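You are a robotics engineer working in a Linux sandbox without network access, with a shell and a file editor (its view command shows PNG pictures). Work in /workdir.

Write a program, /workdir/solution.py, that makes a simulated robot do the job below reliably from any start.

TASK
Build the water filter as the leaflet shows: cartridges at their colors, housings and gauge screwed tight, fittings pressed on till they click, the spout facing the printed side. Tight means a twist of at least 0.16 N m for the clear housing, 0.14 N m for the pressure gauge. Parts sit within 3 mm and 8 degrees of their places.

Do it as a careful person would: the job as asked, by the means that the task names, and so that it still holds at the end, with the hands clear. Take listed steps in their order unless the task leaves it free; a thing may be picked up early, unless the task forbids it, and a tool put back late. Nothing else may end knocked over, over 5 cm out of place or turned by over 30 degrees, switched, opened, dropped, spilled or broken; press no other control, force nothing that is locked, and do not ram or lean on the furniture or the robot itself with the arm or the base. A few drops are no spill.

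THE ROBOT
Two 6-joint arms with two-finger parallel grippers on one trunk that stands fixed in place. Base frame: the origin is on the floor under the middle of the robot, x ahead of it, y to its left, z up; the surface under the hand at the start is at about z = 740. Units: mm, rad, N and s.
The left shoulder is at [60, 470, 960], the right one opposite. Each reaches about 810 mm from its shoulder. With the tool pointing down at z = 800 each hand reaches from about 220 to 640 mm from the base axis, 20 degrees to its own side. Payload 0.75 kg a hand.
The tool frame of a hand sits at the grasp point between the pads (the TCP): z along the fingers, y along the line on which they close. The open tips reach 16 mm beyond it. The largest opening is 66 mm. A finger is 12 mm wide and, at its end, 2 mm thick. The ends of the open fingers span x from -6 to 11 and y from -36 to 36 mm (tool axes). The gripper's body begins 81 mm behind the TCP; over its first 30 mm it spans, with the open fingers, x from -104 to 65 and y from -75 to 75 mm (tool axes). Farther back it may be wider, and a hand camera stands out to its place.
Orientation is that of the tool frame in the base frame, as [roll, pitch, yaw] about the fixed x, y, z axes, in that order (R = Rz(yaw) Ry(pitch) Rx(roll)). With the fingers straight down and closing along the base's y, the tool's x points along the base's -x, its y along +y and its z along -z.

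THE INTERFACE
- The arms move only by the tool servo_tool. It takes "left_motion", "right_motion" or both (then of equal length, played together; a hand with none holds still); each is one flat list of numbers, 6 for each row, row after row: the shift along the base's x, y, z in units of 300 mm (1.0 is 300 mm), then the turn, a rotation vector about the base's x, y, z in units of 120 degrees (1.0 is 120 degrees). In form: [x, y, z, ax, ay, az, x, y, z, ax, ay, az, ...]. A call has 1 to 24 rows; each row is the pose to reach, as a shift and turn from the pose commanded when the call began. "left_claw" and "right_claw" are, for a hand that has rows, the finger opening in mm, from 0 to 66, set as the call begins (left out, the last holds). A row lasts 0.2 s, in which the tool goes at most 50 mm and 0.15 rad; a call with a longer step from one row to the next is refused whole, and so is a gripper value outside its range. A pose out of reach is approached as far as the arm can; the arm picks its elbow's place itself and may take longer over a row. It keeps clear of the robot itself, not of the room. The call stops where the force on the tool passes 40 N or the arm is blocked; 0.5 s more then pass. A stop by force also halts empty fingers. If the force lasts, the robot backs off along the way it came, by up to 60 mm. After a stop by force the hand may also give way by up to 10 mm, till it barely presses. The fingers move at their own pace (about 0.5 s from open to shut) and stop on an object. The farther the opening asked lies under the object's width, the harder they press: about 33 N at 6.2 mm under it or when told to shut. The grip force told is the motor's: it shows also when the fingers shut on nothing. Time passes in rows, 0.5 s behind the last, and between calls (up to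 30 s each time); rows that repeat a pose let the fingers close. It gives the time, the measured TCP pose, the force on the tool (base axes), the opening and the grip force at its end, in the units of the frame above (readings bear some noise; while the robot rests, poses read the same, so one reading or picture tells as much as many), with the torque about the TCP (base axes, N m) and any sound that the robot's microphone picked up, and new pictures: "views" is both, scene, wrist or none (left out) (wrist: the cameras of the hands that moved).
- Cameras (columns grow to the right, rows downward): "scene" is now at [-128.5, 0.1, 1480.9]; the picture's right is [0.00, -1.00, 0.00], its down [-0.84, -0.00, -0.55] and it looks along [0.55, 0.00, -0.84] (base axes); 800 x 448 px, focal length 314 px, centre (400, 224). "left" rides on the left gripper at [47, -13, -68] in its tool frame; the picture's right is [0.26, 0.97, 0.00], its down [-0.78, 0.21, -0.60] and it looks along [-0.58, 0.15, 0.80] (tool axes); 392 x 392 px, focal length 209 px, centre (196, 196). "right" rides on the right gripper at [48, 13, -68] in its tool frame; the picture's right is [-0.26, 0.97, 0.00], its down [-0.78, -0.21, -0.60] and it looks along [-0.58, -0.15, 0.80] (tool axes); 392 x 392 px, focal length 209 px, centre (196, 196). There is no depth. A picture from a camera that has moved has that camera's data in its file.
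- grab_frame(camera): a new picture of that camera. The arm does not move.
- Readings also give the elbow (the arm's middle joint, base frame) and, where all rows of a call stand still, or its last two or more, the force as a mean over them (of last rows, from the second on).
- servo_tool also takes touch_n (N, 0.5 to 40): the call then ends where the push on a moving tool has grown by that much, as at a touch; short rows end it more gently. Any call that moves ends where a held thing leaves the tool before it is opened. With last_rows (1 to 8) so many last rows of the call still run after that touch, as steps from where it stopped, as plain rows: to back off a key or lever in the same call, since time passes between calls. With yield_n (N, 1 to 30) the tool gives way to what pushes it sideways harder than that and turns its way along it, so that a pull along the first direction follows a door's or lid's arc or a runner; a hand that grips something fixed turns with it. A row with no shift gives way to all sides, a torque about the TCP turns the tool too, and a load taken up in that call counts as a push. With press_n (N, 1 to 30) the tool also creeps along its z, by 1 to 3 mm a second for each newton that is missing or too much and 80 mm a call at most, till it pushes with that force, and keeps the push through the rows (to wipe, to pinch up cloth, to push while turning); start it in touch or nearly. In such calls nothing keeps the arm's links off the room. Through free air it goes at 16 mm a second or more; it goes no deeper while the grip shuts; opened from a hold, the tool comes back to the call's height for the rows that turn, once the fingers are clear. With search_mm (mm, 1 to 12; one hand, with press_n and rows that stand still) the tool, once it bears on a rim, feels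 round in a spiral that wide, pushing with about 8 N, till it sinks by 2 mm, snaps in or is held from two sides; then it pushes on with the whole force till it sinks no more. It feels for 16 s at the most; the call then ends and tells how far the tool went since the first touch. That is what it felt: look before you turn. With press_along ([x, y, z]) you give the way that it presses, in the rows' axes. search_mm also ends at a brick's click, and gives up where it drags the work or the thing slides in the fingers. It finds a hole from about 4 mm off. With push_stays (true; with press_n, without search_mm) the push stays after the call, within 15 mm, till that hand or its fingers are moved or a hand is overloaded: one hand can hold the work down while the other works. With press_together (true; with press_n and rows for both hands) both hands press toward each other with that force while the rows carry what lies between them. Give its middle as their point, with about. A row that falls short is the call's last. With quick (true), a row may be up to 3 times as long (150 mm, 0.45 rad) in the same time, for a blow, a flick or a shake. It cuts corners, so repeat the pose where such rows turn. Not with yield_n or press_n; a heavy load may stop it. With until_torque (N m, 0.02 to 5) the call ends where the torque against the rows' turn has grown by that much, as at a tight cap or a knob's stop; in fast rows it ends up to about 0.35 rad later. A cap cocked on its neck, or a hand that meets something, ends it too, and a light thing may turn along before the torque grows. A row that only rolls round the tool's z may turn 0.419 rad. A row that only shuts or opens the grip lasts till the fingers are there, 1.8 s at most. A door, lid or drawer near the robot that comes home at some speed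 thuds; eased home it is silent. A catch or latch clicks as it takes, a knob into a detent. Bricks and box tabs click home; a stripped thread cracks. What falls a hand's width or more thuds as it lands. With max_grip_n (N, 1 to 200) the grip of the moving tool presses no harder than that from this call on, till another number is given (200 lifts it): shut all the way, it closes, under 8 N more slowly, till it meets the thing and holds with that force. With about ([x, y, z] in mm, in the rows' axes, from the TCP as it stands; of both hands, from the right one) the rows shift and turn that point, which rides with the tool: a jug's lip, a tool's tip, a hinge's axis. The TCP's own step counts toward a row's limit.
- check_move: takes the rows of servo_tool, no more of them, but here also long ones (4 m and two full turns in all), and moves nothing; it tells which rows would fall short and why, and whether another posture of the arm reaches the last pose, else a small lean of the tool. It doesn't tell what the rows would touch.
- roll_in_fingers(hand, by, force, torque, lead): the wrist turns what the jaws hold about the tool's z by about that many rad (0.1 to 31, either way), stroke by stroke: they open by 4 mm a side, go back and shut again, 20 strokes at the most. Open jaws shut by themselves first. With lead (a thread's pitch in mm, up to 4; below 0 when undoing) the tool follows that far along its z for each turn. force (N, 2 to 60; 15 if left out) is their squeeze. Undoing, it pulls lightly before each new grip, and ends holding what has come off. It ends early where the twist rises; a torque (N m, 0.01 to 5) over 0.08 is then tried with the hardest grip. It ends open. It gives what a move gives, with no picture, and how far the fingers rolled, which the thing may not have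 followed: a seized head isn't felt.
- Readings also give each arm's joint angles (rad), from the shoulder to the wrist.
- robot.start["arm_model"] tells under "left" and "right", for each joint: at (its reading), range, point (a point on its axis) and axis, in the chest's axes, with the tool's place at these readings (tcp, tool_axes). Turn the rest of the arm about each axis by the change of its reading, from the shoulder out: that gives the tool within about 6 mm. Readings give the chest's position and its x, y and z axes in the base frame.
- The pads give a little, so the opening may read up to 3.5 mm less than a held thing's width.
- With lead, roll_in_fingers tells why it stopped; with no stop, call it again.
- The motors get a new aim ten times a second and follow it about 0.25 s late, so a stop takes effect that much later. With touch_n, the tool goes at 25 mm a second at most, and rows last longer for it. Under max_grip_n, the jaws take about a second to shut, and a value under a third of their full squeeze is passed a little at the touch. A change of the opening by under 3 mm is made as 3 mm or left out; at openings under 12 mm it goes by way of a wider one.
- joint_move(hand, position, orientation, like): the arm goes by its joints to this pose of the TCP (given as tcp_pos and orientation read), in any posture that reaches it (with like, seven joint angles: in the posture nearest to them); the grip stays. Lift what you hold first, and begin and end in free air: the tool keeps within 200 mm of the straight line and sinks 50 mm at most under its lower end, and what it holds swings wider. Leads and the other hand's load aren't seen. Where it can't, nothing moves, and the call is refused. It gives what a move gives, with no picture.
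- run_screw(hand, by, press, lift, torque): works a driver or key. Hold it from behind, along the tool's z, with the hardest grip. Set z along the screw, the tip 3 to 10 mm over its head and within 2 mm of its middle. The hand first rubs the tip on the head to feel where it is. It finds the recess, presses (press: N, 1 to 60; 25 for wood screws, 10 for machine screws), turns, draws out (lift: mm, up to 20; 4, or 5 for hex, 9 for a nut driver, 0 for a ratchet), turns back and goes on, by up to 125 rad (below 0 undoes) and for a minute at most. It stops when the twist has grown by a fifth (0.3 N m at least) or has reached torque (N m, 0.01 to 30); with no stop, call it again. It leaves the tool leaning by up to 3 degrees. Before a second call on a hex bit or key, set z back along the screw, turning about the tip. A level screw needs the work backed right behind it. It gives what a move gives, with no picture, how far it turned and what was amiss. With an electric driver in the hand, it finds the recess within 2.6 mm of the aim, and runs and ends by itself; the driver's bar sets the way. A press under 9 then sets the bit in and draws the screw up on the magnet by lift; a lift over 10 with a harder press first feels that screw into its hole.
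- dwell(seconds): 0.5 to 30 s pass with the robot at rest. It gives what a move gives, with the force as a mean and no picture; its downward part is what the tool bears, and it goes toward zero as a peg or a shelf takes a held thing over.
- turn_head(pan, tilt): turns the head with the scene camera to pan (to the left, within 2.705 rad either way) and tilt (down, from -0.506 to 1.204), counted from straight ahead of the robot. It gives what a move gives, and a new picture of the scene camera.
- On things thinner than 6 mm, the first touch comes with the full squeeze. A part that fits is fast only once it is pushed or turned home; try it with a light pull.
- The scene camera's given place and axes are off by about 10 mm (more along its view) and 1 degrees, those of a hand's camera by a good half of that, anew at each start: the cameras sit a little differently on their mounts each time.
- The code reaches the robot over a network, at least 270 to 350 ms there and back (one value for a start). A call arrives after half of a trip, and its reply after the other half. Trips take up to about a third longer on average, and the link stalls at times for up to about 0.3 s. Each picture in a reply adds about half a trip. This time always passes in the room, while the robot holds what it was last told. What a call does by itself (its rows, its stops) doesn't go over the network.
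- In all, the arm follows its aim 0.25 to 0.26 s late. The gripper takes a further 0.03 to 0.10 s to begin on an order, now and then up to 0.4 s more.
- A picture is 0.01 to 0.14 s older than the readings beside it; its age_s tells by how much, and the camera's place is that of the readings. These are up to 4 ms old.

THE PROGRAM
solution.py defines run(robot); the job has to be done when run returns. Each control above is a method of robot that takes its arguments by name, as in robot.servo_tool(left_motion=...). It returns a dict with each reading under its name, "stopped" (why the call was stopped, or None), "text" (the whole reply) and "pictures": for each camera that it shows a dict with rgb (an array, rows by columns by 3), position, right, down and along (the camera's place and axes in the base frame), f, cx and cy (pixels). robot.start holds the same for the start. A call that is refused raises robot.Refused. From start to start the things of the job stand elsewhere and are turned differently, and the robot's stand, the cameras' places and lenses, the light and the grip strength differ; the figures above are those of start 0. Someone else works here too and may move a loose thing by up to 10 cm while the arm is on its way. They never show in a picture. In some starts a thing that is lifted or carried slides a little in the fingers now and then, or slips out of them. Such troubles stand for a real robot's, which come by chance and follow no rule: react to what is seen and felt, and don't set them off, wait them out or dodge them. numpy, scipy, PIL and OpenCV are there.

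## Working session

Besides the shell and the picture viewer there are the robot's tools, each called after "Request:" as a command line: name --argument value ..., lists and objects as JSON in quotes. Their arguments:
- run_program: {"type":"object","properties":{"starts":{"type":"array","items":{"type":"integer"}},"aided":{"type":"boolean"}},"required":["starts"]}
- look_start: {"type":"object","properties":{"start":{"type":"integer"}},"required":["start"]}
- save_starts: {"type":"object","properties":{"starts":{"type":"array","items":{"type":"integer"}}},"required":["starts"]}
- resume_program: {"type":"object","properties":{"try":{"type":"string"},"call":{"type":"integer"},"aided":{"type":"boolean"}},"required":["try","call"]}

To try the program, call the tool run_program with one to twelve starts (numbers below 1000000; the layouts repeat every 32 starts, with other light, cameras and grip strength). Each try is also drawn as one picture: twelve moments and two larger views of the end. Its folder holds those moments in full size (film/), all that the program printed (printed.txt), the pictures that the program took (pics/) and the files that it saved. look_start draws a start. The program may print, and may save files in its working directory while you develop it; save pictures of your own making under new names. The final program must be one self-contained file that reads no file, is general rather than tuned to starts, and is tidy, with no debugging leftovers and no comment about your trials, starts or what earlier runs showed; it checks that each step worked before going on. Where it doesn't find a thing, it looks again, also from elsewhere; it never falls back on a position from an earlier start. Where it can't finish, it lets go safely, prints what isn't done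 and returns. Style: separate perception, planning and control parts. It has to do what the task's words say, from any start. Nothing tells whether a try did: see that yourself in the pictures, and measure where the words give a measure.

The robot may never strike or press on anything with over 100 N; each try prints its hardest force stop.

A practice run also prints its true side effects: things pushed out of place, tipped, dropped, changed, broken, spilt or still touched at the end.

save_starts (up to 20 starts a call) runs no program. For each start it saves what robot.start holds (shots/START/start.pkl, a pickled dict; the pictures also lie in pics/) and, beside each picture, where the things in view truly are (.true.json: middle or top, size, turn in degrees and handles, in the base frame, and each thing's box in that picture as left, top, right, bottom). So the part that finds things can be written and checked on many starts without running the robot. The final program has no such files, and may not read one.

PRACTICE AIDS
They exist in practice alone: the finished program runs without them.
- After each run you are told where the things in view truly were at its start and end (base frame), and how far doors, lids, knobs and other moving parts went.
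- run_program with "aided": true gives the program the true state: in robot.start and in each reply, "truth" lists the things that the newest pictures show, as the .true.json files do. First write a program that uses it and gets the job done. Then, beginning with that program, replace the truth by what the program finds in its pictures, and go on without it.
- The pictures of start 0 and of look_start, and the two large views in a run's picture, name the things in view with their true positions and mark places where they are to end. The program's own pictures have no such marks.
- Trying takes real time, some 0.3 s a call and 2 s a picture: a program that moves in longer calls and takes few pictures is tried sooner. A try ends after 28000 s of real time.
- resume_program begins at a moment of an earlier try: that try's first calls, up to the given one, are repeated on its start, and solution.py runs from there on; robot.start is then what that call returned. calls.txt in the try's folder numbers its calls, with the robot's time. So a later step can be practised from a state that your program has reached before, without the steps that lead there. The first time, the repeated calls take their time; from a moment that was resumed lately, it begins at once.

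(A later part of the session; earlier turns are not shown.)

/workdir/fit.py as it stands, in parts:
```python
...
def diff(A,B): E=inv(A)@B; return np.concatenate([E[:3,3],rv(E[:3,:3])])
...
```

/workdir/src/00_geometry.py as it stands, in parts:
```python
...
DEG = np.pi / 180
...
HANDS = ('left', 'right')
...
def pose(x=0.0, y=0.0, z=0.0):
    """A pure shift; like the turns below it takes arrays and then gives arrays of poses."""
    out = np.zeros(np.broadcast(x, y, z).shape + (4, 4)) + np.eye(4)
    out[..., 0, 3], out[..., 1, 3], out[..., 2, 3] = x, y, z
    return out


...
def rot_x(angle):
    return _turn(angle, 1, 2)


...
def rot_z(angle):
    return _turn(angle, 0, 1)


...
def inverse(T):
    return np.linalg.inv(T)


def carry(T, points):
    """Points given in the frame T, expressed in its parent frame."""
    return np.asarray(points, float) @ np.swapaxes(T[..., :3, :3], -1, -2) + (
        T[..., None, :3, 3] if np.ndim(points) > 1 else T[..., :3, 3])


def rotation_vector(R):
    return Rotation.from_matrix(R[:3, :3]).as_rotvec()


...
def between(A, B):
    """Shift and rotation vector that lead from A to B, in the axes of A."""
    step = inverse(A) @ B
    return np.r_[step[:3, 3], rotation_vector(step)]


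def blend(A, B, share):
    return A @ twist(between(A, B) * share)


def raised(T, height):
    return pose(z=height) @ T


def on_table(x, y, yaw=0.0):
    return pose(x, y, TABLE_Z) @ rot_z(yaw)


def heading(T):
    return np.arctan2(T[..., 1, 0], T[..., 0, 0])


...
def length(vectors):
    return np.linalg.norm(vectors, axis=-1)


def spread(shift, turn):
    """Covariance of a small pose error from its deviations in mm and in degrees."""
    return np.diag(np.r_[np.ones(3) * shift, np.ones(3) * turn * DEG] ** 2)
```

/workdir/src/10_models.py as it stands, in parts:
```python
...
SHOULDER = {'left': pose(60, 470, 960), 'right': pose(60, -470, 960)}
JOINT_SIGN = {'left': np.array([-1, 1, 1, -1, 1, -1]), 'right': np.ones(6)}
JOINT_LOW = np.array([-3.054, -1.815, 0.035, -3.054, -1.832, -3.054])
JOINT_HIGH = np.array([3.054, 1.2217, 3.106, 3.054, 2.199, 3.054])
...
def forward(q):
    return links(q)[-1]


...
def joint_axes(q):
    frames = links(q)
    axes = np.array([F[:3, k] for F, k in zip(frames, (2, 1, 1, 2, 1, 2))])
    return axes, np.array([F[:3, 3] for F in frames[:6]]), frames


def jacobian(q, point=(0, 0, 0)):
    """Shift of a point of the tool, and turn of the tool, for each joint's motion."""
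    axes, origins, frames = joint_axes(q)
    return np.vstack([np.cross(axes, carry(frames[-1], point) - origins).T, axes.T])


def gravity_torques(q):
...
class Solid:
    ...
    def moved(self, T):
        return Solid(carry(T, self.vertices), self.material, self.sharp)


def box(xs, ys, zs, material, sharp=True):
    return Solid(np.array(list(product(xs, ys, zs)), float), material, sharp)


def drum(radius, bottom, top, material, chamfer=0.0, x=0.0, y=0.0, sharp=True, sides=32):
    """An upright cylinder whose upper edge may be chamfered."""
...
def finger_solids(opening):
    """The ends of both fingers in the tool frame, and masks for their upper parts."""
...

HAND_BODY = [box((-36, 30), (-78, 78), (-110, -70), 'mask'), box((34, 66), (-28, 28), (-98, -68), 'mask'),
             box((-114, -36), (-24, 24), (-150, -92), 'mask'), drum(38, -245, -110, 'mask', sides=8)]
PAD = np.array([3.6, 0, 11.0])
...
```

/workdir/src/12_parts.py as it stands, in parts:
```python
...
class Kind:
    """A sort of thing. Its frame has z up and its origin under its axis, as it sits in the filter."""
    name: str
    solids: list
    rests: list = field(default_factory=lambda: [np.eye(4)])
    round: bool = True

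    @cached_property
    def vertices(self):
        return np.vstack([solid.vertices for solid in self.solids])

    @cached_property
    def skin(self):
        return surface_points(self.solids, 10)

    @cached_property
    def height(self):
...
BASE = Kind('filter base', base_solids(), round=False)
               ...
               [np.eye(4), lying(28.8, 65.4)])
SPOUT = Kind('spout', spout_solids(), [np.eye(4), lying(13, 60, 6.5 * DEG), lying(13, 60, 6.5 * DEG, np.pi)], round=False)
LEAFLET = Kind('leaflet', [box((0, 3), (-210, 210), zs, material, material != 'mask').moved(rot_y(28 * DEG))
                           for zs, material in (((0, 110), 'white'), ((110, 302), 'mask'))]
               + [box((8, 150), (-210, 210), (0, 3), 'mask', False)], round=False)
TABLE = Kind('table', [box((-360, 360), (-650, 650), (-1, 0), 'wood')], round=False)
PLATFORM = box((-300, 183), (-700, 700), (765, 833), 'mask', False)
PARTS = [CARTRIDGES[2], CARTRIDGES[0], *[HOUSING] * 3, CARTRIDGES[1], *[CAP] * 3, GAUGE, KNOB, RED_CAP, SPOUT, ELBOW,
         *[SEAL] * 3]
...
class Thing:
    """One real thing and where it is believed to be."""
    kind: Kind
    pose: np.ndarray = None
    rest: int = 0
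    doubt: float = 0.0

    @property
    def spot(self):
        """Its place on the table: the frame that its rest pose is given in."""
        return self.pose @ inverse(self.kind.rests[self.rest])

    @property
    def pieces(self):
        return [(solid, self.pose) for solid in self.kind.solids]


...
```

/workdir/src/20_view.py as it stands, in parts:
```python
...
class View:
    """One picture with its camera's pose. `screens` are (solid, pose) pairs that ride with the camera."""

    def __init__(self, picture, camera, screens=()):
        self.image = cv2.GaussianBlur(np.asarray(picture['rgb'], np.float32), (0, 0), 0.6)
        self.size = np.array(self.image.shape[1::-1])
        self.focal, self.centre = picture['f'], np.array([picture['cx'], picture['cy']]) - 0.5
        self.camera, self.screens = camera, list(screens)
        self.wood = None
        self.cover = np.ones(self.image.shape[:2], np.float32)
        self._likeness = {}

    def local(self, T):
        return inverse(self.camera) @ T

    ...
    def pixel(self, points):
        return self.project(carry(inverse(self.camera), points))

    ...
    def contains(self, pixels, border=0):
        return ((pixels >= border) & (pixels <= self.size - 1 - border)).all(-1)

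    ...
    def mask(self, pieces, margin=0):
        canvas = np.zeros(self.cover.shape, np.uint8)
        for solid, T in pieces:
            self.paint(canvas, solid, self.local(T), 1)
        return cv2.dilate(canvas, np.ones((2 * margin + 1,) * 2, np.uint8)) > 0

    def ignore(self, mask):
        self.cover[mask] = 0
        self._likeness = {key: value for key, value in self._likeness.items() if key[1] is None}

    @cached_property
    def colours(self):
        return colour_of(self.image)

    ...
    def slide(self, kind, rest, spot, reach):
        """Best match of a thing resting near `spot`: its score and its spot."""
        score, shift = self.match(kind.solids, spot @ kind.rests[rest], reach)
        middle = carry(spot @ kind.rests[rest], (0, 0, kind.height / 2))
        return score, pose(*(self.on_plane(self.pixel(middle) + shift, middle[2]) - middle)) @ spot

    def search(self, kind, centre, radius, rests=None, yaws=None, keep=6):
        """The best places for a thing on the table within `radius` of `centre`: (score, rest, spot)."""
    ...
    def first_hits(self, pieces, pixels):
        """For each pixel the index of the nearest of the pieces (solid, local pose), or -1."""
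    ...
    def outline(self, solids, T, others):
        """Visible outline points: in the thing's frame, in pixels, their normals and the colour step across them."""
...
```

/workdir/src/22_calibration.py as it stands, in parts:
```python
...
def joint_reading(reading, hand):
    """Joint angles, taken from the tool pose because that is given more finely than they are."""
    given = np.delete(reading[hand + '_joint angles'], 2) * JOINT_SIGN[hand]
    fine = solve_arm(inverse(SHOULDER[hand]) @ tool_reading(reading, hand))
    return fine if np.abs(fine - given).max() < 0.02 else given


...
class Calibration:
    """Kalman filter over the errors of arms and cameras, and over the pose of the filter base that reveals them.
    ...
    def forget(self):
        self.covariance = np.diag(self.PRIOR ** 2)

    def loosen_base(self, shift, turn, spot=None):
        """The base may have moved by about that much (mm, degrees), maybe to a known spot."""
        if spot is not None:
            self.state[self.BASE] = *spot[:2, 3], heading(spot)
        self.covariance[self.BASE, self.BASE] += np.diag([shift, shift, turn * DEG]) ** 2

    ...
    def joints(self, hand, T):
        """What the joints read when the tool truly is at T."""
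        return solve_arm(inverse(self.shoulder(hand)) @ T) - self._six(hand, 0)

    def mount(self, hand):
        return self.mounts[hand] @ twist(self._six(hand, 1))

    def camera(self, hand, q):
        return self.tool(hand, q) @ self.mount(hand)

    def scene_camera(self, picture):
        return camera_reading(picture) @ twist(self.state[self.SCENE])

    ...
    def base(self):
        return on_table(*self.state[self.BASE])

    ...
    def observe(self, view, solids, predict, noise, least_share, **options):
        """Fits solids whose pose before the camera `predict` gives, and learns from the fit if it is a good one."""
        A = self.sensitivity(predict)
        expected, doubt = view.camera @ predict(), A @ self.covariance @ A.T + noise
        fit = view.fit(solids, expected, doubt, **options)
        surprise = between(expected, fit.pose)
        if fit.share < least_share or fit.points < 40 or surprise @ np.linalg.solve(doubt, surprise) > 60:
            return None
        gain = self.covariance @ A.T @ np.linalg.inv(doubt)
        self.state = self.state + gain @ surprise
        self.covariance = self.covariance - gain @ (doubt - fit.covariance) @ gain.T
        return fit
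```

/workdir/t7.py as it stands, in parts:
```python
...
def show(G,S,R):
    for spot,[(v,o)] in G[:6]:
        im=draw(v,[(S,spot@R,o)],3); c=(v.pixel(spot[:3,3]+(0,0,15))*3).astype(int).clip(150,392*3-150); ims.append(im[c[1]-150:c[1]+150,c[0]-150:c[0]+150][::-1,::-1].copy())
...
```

```bash
cd /workdir && df -h . | tail -1 && python3 - <<'E'
import re
def sub(f,a,b,n=1):
    s=open(f).read(); assert s.count(a)>=1,(f,a); open(f,'w').write(s.replace(a,b,n))
# geometry
sub('src/00_geometry.py','''    return np.diag(np.r_[np.ones(3) * shift, np.ones(3) * turn * DEG] ** 2)
''','''    return np.diag(np.r_[np.ones(3) * shift, np.ones(3) * turn * DEG] ** 2)


def covariance_at(T, covariance):
    """A pose's covariance as it shows in the frame T that is fixed to it."""
    R = T[:3, :3].T
    A = np.block([[R, R @ np.cross(T[:3, 3], np.eye(3))], [0 * R, R]])
    return A @ covariance @ A.T
''')
sub('src/10_models.py','''HAND_BODY = [box((-36, 30), (-78, 78), (-110, -70), 'mask'), box((34, 66), (-28, 28), (-98, -68), 'mask'),
             box((-114, -36), (-24, 24), (-150, -92), 'mask'), drum(38, -245, -110, 'mask', sides=8)]''',
'''HAND_BODY = [box((-36, 30), (-78, 78), (-110, -70), 'mask'), box((-114, -36), (-24, 24), (-150, -92), 'mask'),
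             drum(15, -27, 27, 'mask', sides=12).moved(pose(50, 0, -82) @ rot_x(np.pi / 2)),
             drum(38, -245, -110, 'mask', sides=8)]''')
sub('src/12_parts.py','''    """One real thing and where it is believed to be."""
    kind: Kind
    pose: np.ndarray = None
    rest: int = 0
    doubt: float = 0.0
''','''    """One real thing and where it is believed to be; `mount` is its pose on the base once it sits there."""
    kind: Kind
    pose: np.ndarray = None
    rest: int = 0
    doubt: float = 0.0
    mount: np.ndarray = None
''')
sub('src/20_view.py','''    """One picture with its camera's pose. `screens` are (solid, pose) pairs that ride with the camera."""

    def __init__(self, picture, camera, screens=()):''','''    """One picture. `locate` gives its camera's pose; `screens` are (solid, pose) pairs of the robot that may show."""

    def __init__(self, picture, locate, screens):''')
sub('src/20_view.py','''        self.camera, self.screens = camera, list(screens)
''','''        self.locate, self.camera = locate, locate()
        self._screens = [(solid, self.local(T)) for solid, T in screens]
''')
sub('src/20_view.py','''    def local(self, T):''','''    @property
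    def screens(self):
        return [(solid, self.camera @ T) for solid, T in self._screens]

    def local(self, T):''')
sub('src/22_calibration.py','''        self.covariance = self.covariance - gain @ (doubt - fit.covariance) @ gain.T
''','''        self.covariance = self.covariance - gain @ (doubt - fit.covariance) @ gain.T
        view.camera = view.locate()
''')
E
cat > src/24_world.py <<'E'


UNCONFIRMED = 25.0
WORK_AREA = (500, 50), 700


class World:
    """What is known of the table and the things on it."""

    def __init__(self, start):
        self.calibration = Calibration(start)
        self.table = Thing(TABLE)
        self.leaflet = Thing(LEAFLET)
        self.base = Thing(BASE)
        self.parts = [Thing(kind) for kind in PARTS]
        self.refuted = []
        self.wood = {}

    def loose(self, kind=None):
        return [thing for thing in self.parts if thing.mount is None and thing.pose is not None and kind in (None, thing.kind)]

    def missing(self):
        return [thing for thing in self.parts if thing.pose is None]

    def pieces(self, without=()):
        things = [self.base, self.leaflet, *self.parts]
        return [piece for thing in things if thing.pose is not None and thing not in without for piece in thing.pieces]

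    def lies_on_table(self, points, margin):
        return (np.abs(carry(inverse(self.table.pose), points)[..., :2]) < TABLE.vertices.max(0)[:2] - margin).all(-1)

    def view(self, reading, camera):
        """The picture of a reading, with the camera's true pose and the table's colour in it."""
        picture, screens = reading['pictures'][camera], [(PLATFORM, np.eye(4))]
        if camera in HANDS:
            q = joint_reading(reading, camera)
            screens += [(solid, self.calibration.tool(camera, q)) for solid in finger_solids(reading[camera + '_gripper_width'])]
            view = View(picture, lambda: self.calibration.camera(camera, q), screens)
        else:
            view = View(picture, lambda: self.calibration.scene_camera(picture), screens)
        view.ignore(view.mask(screens, 2))
        top = self.table.pieces if self.table.pose is not None else [(box((350, 700), (-450, 450), (-1, 0), 'wood'), on_table(0, 0))]
        bare = view.mask(top) & ~view.mask(screens + self.pieces(), 4)
        if bare.sum() > 15000 or camera not in self.wood:
            self.wood[camera] = np.median(view.colours[bare if bare.any() else view.cover > 0], 0)
        view.wood = self.wood[camera]
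        return view

    # ---- furniture, base and calibration

    def find_furniture(self, view):
        """Finds the leaflet and the table in an overview."""
        flat = spread((40, 40, 0.1), (0.01, 0.01, 5))
        found = view.search(LEAFLET, (730, 50), 300, yaws=np.arange(-40, 41, 4) * DEG)
        self.leaflet.pose = view.fit(LEAFLET.solids, found[0][2], flat).pose
        _, spot = max((view.slide(TABLE, 0, on_table(610, 0, yaw), 50) for yaw in np.arange(-20, 21, 2) * DEG),
                      key=lambda item: item[0])
        self.table.pose = view.fit(TABLE.solids, spot, flat, self.leaflet.pieces + view.screens,
                                   reaches=(24, 16, 10, 5, 3)).pose

    def move_base(self, shift, turn, spot=None):
        """The base may have moved by about that much (mm, degrees), maybe to a known spot."""
        self.calibration.loosen_base(shift, turn, spot)
        self.base.pose = self.calibration.base
        for thing in self.parts:
            if thing.mount is not None:
                thing.pose = self.base.pose @ thing.mount

    def observe_base(self, view, least_share, **options):
        fit = self.calibration.observe(view, BASE.solids, lambda: inverse(view.locate()) @ self.calibration.base,
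                                       spread(0.3, 0.1), least_share, others=self.pieces([self.base]) + view.screens, **options)
        self.move_base(0, 0)
        return fit is not None

    def search_base(self, view, centre, radius, yaws=None):
        """The spot at which the base, with what is built on it, fits the picture best."""
        mounted = [solid.moved(thing.mount) for thing in self.parts if thing.mount is not None for solid in thing.kind.solids]
        built = Kind(BASE.name, BASE.solids + mounted, round=False)
        spots = [spot @ turn for _, _, spot in view.search(built, centre, radius, yaws=yaws)[:4]
                 for turn in [np.eye(4)] + [rot_z(np.pi)] * (yaws is None)]
        fits = [view.fit(built.solids, spot, spread((10, 10, 3), (1, 1, 4)), view.screens) for spot in spots]
        best = max(fits, key=lambda fit: fit.share, default=None)
        return None if best is None else on_table(*best.pose[:2, 3], heading(best.pose))

    def find_base(self, view):
        """Measures the base where it is believed to be; failing that, searches the picture for it."""
        if self.base.pose is not None:
            self.move_base(1, 0.4)
            if self.observe_base(view, 0.7, tries=3):
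                return True
        before = self.calibration.state.copy(), self.calibration.covariance.copy()
        spot = self.search_base(view, (450, 50) if self.base.pose is None else self.base.pose[:2, 3], 200)
        if spot is None:
            return False
        self.move_base(10, 4, spot)
        if self.observe_base(view, 0.6, tries=3):
            return True
        self.calibration.state, self.calibration.covariance = before
        self.move_base(0, 0)
        return False

    def calibrate(self, overview, readings):
        """Learns the errors of arms and cameras from an overview and each hand's pictures; tells how many were of use."""
        calibration, used = self.calibration, {}
        for rough in (True, False):
            calibration.forget()
            self.observe_base(self.view(overview, 'scene'), 0.6)
            for hand, series in readings.items():
                view = self.view(series[0], hand)
                view.image = np.mean([self.view(reading, hand).image for reading in series], 0)
                calibration.observe(view, finger_solids(series[0][hand + '_gripper_width']),
                                    lambda: inverse(calibration.mount(hand)), spread(0.1, 0.15), 0.6,
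                                    reaches=(20, 14, 10, 6, 4, 2.5), tries=12, enough=0.95)
            for hand, series in readings.items():
                used[hand] = 0
                for reading in series:
                    view = self.view(reading, hand)
                    found = view.search(BASE, self.base.pose[:2, 3], 50,
                                        yaws=heading(self.base.pose) + np.array([-5, 0, 5]) * DEG) if rough else []
                    used[hand] += self.observe_base(view, 0.78, start=found[0][2] if found else None, tries=8,
                                                    reaches=(14, 10, 6, 4, 2.5) if rough else (5, 3, 2))
        return used

    # ---- parts

    def discover(self, view, centre, radius):
        """Looks for the parts whose places are not known, among the pixels that nothing else explains."""
        cover, found = view.cover.copy(), {}
        view.ignore(view.mask(self.pieces(), 1))
        for least, thing in product((0.62, 0.45, 0.33), self.missing()):
            kind = thing.kind
            if thing.pose is not None:
                continue
            if kind not in found:
                found[kind] = [(rest, spot) for _, rest, spot in view.search(kind, centre, radius)
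                               if self.lies_on_table(spot[:3, 3], 5) and not any(
                                   kind is other and length(spot[:2, 3] - xy) < 25 for other, xy in self.refuted)]
            ranked = [(*view.slide(kind, rest, spot, 1), rest) for rest, spot in found[kind][:8]]
            score, spot, rest = max(ranked, key=lambda item: item[0], default=(0, None, 0))
            if score > least:
                thing.pose, thing.rest, thing.doubt = spot @ kind.rests[rest], rest, UNCONFIRMED
                view.ignore(view.mask(thing.pieces, 1))
                del found[kind]
        view.restore(cover)

    def exposure(self, view, thing):
        """The share of the thing that the view should show."""
        points = carry(thing.pose, thing.kind.vertices[::7] * 0.9 + 0.1 * thing.kind.vertices.mean(0))
        pieces = [(solid, view.local(T)) for solid, T in thing.pieces + view.screens + self.pieces([thing])]
        pixels = view.pixel(points)
        return np.mean(view.contains(pixels, 3) & (view.first_hits(pieces, pixels) < len(thing.pieces)))

    def review(self, view):
        """Checks in an overview that the loose parts are still in their places, and looks for those that are not."""
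        gone = [thing for thing in self.loose() if self.exposure(view, thing) > 0.8
                and view.slide(thing.kind, thing.rest, thing.spot, 4)[0] < 0.3]
        for thing in gone:
            thing.pose = None
        self.discover(view, *WORK_AREA)

    def inspect(self, view, reach=380):
        """Measures the loose parts that a hand's camera sees well and that are not known as exactly yet."""
        for thing in self.loose():
            distance = length(view.camera[:3, 3] - thing.pose[:3, 3])
            if distance < min(reach, 120 * thing.doubt) and self.exposure(view, thing) > 0.8:
                self.refine(view, thing, thing.doubt)

    def refine(self, view, thing, radius):
        """Finds the thing near where it is believed to be and measures it by its outline. Gives the fit or None."""
        kind, others, cover = thing.kind, self.pieces([thing]), view.cover.copy()
        view.ignore(view.mask([(solid, T) for solid, T in others
                               if length(carry(T, solid.vertices.mean(0))[:2] - thing.spot[:2, 3]) > 10], 1))
        if radius >= UNCONFIRMED:
            found = view.search(kind, thing.spot[:2, 3], radius)[:4]
        else:
            score, spot = view.slide(kind, thing.rest, thing.spot, 4)
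            found = [(score, thing.rest, spot)]
        view.restore(cover)
        fits = []
        for score, rest, spot in found:
            if score > max(0.25, found[0][0] - 0.12):
                resting = kind.rests[rest]
                turns = len(kind.yaws(resting)) > 1
                fit = view.fit([solid.moved(resting) for solid in kind.solids], spot,
                               spread((5, 5, 0.3), (0.3, 0.3, 12 if turns else 0.01)), others + view.screens, tries=2)
                fits.append((fit.share + score, fit, rest))
        _, fit, rest = max(fits, key=lambda item: item[0], default=(0, None, 0))
        if fit is None or fit.share < kind.least_share or fit.points < 12:
            return None
        thing.pose, thing.rest = on_table(*fit.pose[:2, 3], heading(fit.pose)) @ kind.rests[rest], rest
        thing.doubt = length(view.camera[:3, 3] - fit.pose[:3, 3]) / 150
        return fit

    def measure(self, view, thing, covariance, **options):
        """The pose of a part that is held or on the base, by its outline; None if it is not about where expected."""
        fit = view.fit(thing.kind.solids, thing.pose, covariance, self.pieces([thing]) + view.screens, **options)
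        return fit if fit.share >= thing.kind.least_share and fit.points >= 12 else None
E
python3 - <<'E'
def sub(f,a,b,n=1):
    s=open(f).read(); assert s.count(a)>=1,(f,a); open(f,'w').write(s.replace(a,b,n))
sub('/workdir/src/20_view.py','''    def ignore(self, mask):
        self.cover[mask] = 0
''','''    def ignore(self, mask):
        self.restore(self.cover * ~mask)

    def restore(self, cover):
        self.cover = cover
''')
sub('/workdir/src/12_parts.py','''    round: bool = True

''','''    round: bool = True
    least_share: float = 0.55

''')
sub('/workdir/src/12_parts.py','''6.5 * DEG, np.pi)], round=False)''','''6.5 * DEG, np.pi)],
             round=False, least_share=0.4)''')
E
cat > src/40_control.py <<'E'


# ========================================================================================= control

class Mishap(Exception):
    """A step did not go as it should."""


class Link:
    """The connection to the robot, its newest reading, and the clicks heard so far."""

    def __init__(self, robot):
        self.robot, self.reading, self.clicks = robot, robot.start, 0

    def call(self, control, **arguments):
        try:
            self.reading = getattr(self.robot, control)(**arguments)
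        except self.robot.Refused as refusal:
            raise Mishap(f'{control} was refused: {refusal}')
        self.clicks += any(word in str(self.reading.get('heard', '')) for word in ('snap', 'click'))
        return self.reading


STIFFNESS = np.array([43, 265, 227, 10.4, 37.1, 10.4])
EVERY_JOINT = np.ones(6)


class Arm:
    """One soft arm. A joint moves only once its command is beyond the edge of a band of friction around it.

    Poses are true tool poses; `point` is the point of the tool frame that has to be exact.
    """

    def __init__(self, link, hand, calibration):
        self.link, self.hand, self.calibration = link, hand, calibration
        self.bias, self.drag = np.zeros((2, 6)), 5.0
        self.resync()

    def read(self, name):
        return self.link.reading[f'{self.hand}_{name}']

    @property
    def q(self):
        return joint_reading(self.link.reading, self.hand)

    @property
    def tool(self):
        return self.calibration.tool(self.hand, self.q)

    @property
    def width(self):
        return self.read('gripper_width')

    def posture(self, T):
        q = self.calibration.joints(self.hand, T)
        if not ((q > JOINT_LOW) & (q < JOINT_HIGH)).all():
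            raise Mishap('a pose is out of reach')
        return q

    def error(self, T, point):
        tool = self.tool
        return np.r_[carry(T, point) - carry(tool, point), rotation_vector(T @ inverse(tool))]

    def edge(self, q, direction):
        """How far the commands lead the joints when these just slide in the given directions (0: rest mid-band)."""
        weight = gravity_torques(q)
        middle = weight * (0, -0.16, -0.09, -0.56, -0.3, 0) + (0, -0.17, 0, 0, 0, 0)
        half = np.array([0.16, 0.5 + 0.08 * abs(weight[1]), 0.44, 0.15, 0.22, 0.21])
        return (middle + direction * half) * DEG + self.bias[0] * (1 - direction) / 2 + self.bias[1] * (1 + direction) / 2

    def bearing(self):
        """The upward force on the tool, from the torque of the shoulder, less that joint's friction on the way down."""
        axes, origins, frames = joint_axes(self.q)
        return -axes[1] @ np.cross(origins[3], self.read('ft_force')) / length(frames[-1][:2, 3]) - self.drag

    # ---- commands

    def resync(self):
        """Makes the robot's commanded pose a known one, at which the arm rests."""
        self.command = self.q + self.edge(self.q, 0 * EVERY_JOINT)
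        T = SHOULDER[self.hand] @ forward(self.command)
        self.link.call('joint_move', hand=self.hand, position=T[:3, 3].tolist(),
                       orientation=Rotation.from_matrix(T[:3, :3]).as_euler('xyz').tolist(),
                       like=np.insert(self.command * JOINT_SIGN[self.hand], 2, 0).tolist())

    @staticmethod
    def subdivide(commands):
        """The rows that lead through the commands without a step that is too long."""
        rows = []
        for start, end in zip(commands, commands[1:]):
            most_turn, count = (0.4 if np.allclose(start[:5], end[:5], 0, 1e-9) else 0.14), 1
            while True:
                poses = forward(np.linspace(start, end, count + 1))
                steps = np.array([between(A, B) for A, B in zip(poses, poses[1:])])
                excess = max(length(steps[:, :3]).max() / 45, length(steps[:, 3:]).max() / most_turn,
                             np.abs(end - start).max() / count / 0.4)
                if excess <= 1:
                    break
                count = int(count * excess) + 1
            rows += list(np.linspace(start, end, count + 1)[1:])
        return rows

    def send(self, commands, claw=None, **options):
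        """Plays joint commands. False if a torque limit ended them."""
        rows = self.subdivide([self.command, *commands])
        if claw is not None:
            options[self.hand + '_claw'] = float(claw)
        while rows:
            count, start = len(rows) if len(rows) <= 24 else 18, forward(self.command)
            motion = [np.r_[(T - start)[:3, 3] / 300, rotation_vector(T @ inverse(start)) / (120 * DEG)]
                      for T in forward(rows[:count])]
            reading = self.link.call('servo_tool', **{self.hand + '_motion': np.ravel(motion).tolist()}, **options)
            self.command, rows = rows[count - 1], rows[count:]
            if reading['stopped'] and 'torque' in reading['stopped']:
                self.command = self.q
                return False
            if reading['stopped'] or 'out of reach' in reading['text']:
                self.resync()
                raise Mishap(reading['stopped'] or 'a pose is out of reach')
        return True

    def follow(self, postures, **options):
        """Goes through free air by way of these postures, and learns about friction from where it ends."""
        start = self.q
        steps = np.diff([start, *postures], axis=0)
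        commands = [q + self.edge(q, (step / max(0.04 * np.abs(step).max(), 0.02 * DEG)).clip(-1, 1))
                    for q, step in zip(postures, steps)]
        self.send(commands + commands[-1:], **options)
        last, direction = steps[-1], np.sign(steps[-1])
        miss = (self.command - self.q - self.edge(self.q, direction)).clip(-0.5 * DEG, 0.5 * DEG)
        for joint in np.flatnonzero(np.abs(last) > max(0.15 * DEG, 0.04 * np.abs(last).max())):
            self.bias[int(last[joint] > 0), joint] += 0.15 * miss[joint]
        if last[1] > 0.2 * DEG and self.q[1] - start[1] > DEG:
            self.drag += 0.3 * self.bearing()

    def line(self, T, step=12.0, **options):
        start = self.tool
        change = between(start, T)
        count = int(max(length(change[:3]) / step, length(change[3:]) / 0.12)) + 1
        self.follow([self.posture(blend(start, T, share)) for share in np.linspace(0, 1, count + 1)[1:]], **options)

    def rise(self, height, **options):
        self.line(raised(self.tool, height), **options)

    def relax(self):
        self.send([self.q + self.edge(self.q, 0 * EVERY_JOINT)])

    def grip(self, force):
        self.send([self.command] * (4 if force > 100 else 8 if force > 8 else 14), claw=0, max_grip_n=force)

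    def open(self, opening):
        self.send([self.command] * 3, claw=opening, max_grip_n=200)

    def roll(self, angle, pace, **options):
        count = int(abs(angle) / pace) + 1
        return self.send(self.command + np.outer(np.linspace(0, angle, count + 1)[1:], np.eye(6)[5]), **options)

    def strain(self, q, force, point):
        """The command at which the tool, standing at q, presses with the force."""
        lead = jacobian(q, point)[:3].T @ force / 1000 / STIFFNESS
        return q + self.edge(q, (lead / (0.3 * DEG)).clip(-1, 1)) + lead

    def twisting(self):
        """The torque (N m) with which the wrist's last joint pulls beyond its friction."""
        return STIFFNESS[5] * (self.command - self.q - self.edge(self.q, EVERY_JOINT))[5]

    # ---- fine motion

    def correction(self, J, wanted, reluctance, joints):
        """The joint motion that gives the wanted one, preferring joints that are about to slide, and the lead it needs."""
        q, count = self.q, len(joints)
        lead = self.command - q
        slack = np.r_[(self.edge(q, EVERY_JOINT) - lead)[joints], (lead - self.edge(q, -EVERY_JOINT))[joints]].clip(0)
        penalty = np.diag(1 / np.tile(reluctance, 2) / DEG + slack / (0.37 * DEG) ** 2)
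        both = nnls(np.vstack([np.hstack([J, -J]), penalty]), np.r_[wanted, np.zeros(2 * count)], maxiter=500)[0]
        motion = both[:count] - both[count:]
        lead = np.where(motion > 0, slack[:count], -slack[count:]) * np.where(np.abs(motion) > 0.3 * DEG, 1, 0.7)
        return np.where(np.abs(motion) > 0.02 * DEG, 0.8 * motion + lead, 0)

    def nudge(self, T, point):
        weights = 1 / np.array([0.3, 0.3, 0.7, 0.5 * DEG, 0.5 * DEG, 0.7 * DEG])
        self.send([self.command + self.correction(jacobian(self.q, point) * weights[:, None], self.error(T, point) * weights,
                                                  np.full(6, 1.5), np.arange(6))])

    def settle(self, T, point, tolerance=0.7, tries=8):
        for _ in range(tries):
            if length(self.error(T, point) / (1, 1, 2, 1.7 * DEG, 1.7 * DEG, 2.5 * DEG)) < tolerance:
                break
            self.nudge(T, point)

    def glide(self, T, point, step=3.0, limit=4.0):
        """Creeps straight down to T until it meets something; gives the height that is left."""
        left = -self.error(T, point)[2]
        for _ in range(12 + int(left)):
            if left < 0.6:
                break
            self.nudge(raised(T, max(0, left - step)), point)
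            before, left = left, -self.error(T, point)[2]
            if before - left < 0.3 * min(step, before) and self.bearing() > limit:
                break
        return left

    def line_up(self, T, point):
        """Sets all joints but the shoulder so that the shoulder alone will bring the tool down to T."""
        weights, others = 1 / np.array([0.2, 0.2, 0.6 * DEG, 0.6 * DEG, DEG]), np.array([0, 2, 3, 4, 5])
        for _ in range(14):
            q = self.q
            resting = (q + self.edge(q, 0 * EVERY_JOINT))[2]
            for _ in range(3):
                q[1] += (carry(T, point) - carry(self.calibration.tool(self.hand, q), point))[2] / jacobian(q, point)[2, 1]
            tool, J, command = self.calibration.tool(self.hand, q), jacobian(q, point), self.command.copy()
            error = np.r_[(carry(T, point) - carry(tool, point))[:2], rotation_vector(T @ inverse(tool))]
            if length(error[:2]) > 0.4 or length(error[2:4]) > 1.2 * DEG:
                J = np.delete(J - np.outer(J[:, 1], J[2] / J[2, 1]), 2, 0)[:, others]
                command[others] += self.correction(J * weights[:, None], error * weights, (0.7, 0.4, 1.5, 1.5, 1.5), others)
            elif abs(command[2] - resting) < 0.15 * DEG:
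                break
            if command[2] == self.command[2]:
                command[2] = resting
            self.send([command])

    def sink(self, T, point, step=2.0, limit=4.0):
        """Lowers the tool by the shoulder alone to the height of T, until it meets something; gives the height left."""
        left = -self.error(T, point)[2]
        for _ in range(30):
            if left < 0.5:
                break
            q, command = self.q, self.command.copy()
            command[1] = max(command[1], (q + self.edge(q, EVERY_JOINT))[1] - 0.1 * DEG)
            command[1] -= min(left, step) / jacobian(q, point)[2, 1]
            self.send([command])
            before, left = left, -self.error(T, point)[2]
            if before - left < 0.3 * min(step, before) and self.bearing() > limit:
                break
        return left

    def enter(self, T, point, depth):
        """Passes exactly through T and goes on down by `depth`; gives the depth that is left."""
        self.line(raised(T, 5), 5)
        self.line_up(T, point)
        return self.sink(raised(T, -depth), point)

    def haul(self, poses):
        """Pulls something heavy along the tool poses, leading the commands by as much as it takes."""
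        lead = np.zeros(6)
        for T in [*poses, poses[-1], poses[-1]]:
            q = self.posture(T)
            self.send(np.linspace(self.command, q + self.edge(q, ((q - self.q) / (0.3 * DEG)).clip(-1, 1)) + lead, 4)[1:])
            lead = (lead + 0.5 * (q - self.q)).clip(-HAUL_TORQUES / STIFFNESS, HAUL_TORQUES / STIFFNESS)
        self.relax()


HAUL_TORQUES = np.array([6, 2, 2, 1.5, 2, 1])
E
```

```text
/dev/vda        252G  2.5G   79G   4% /
```

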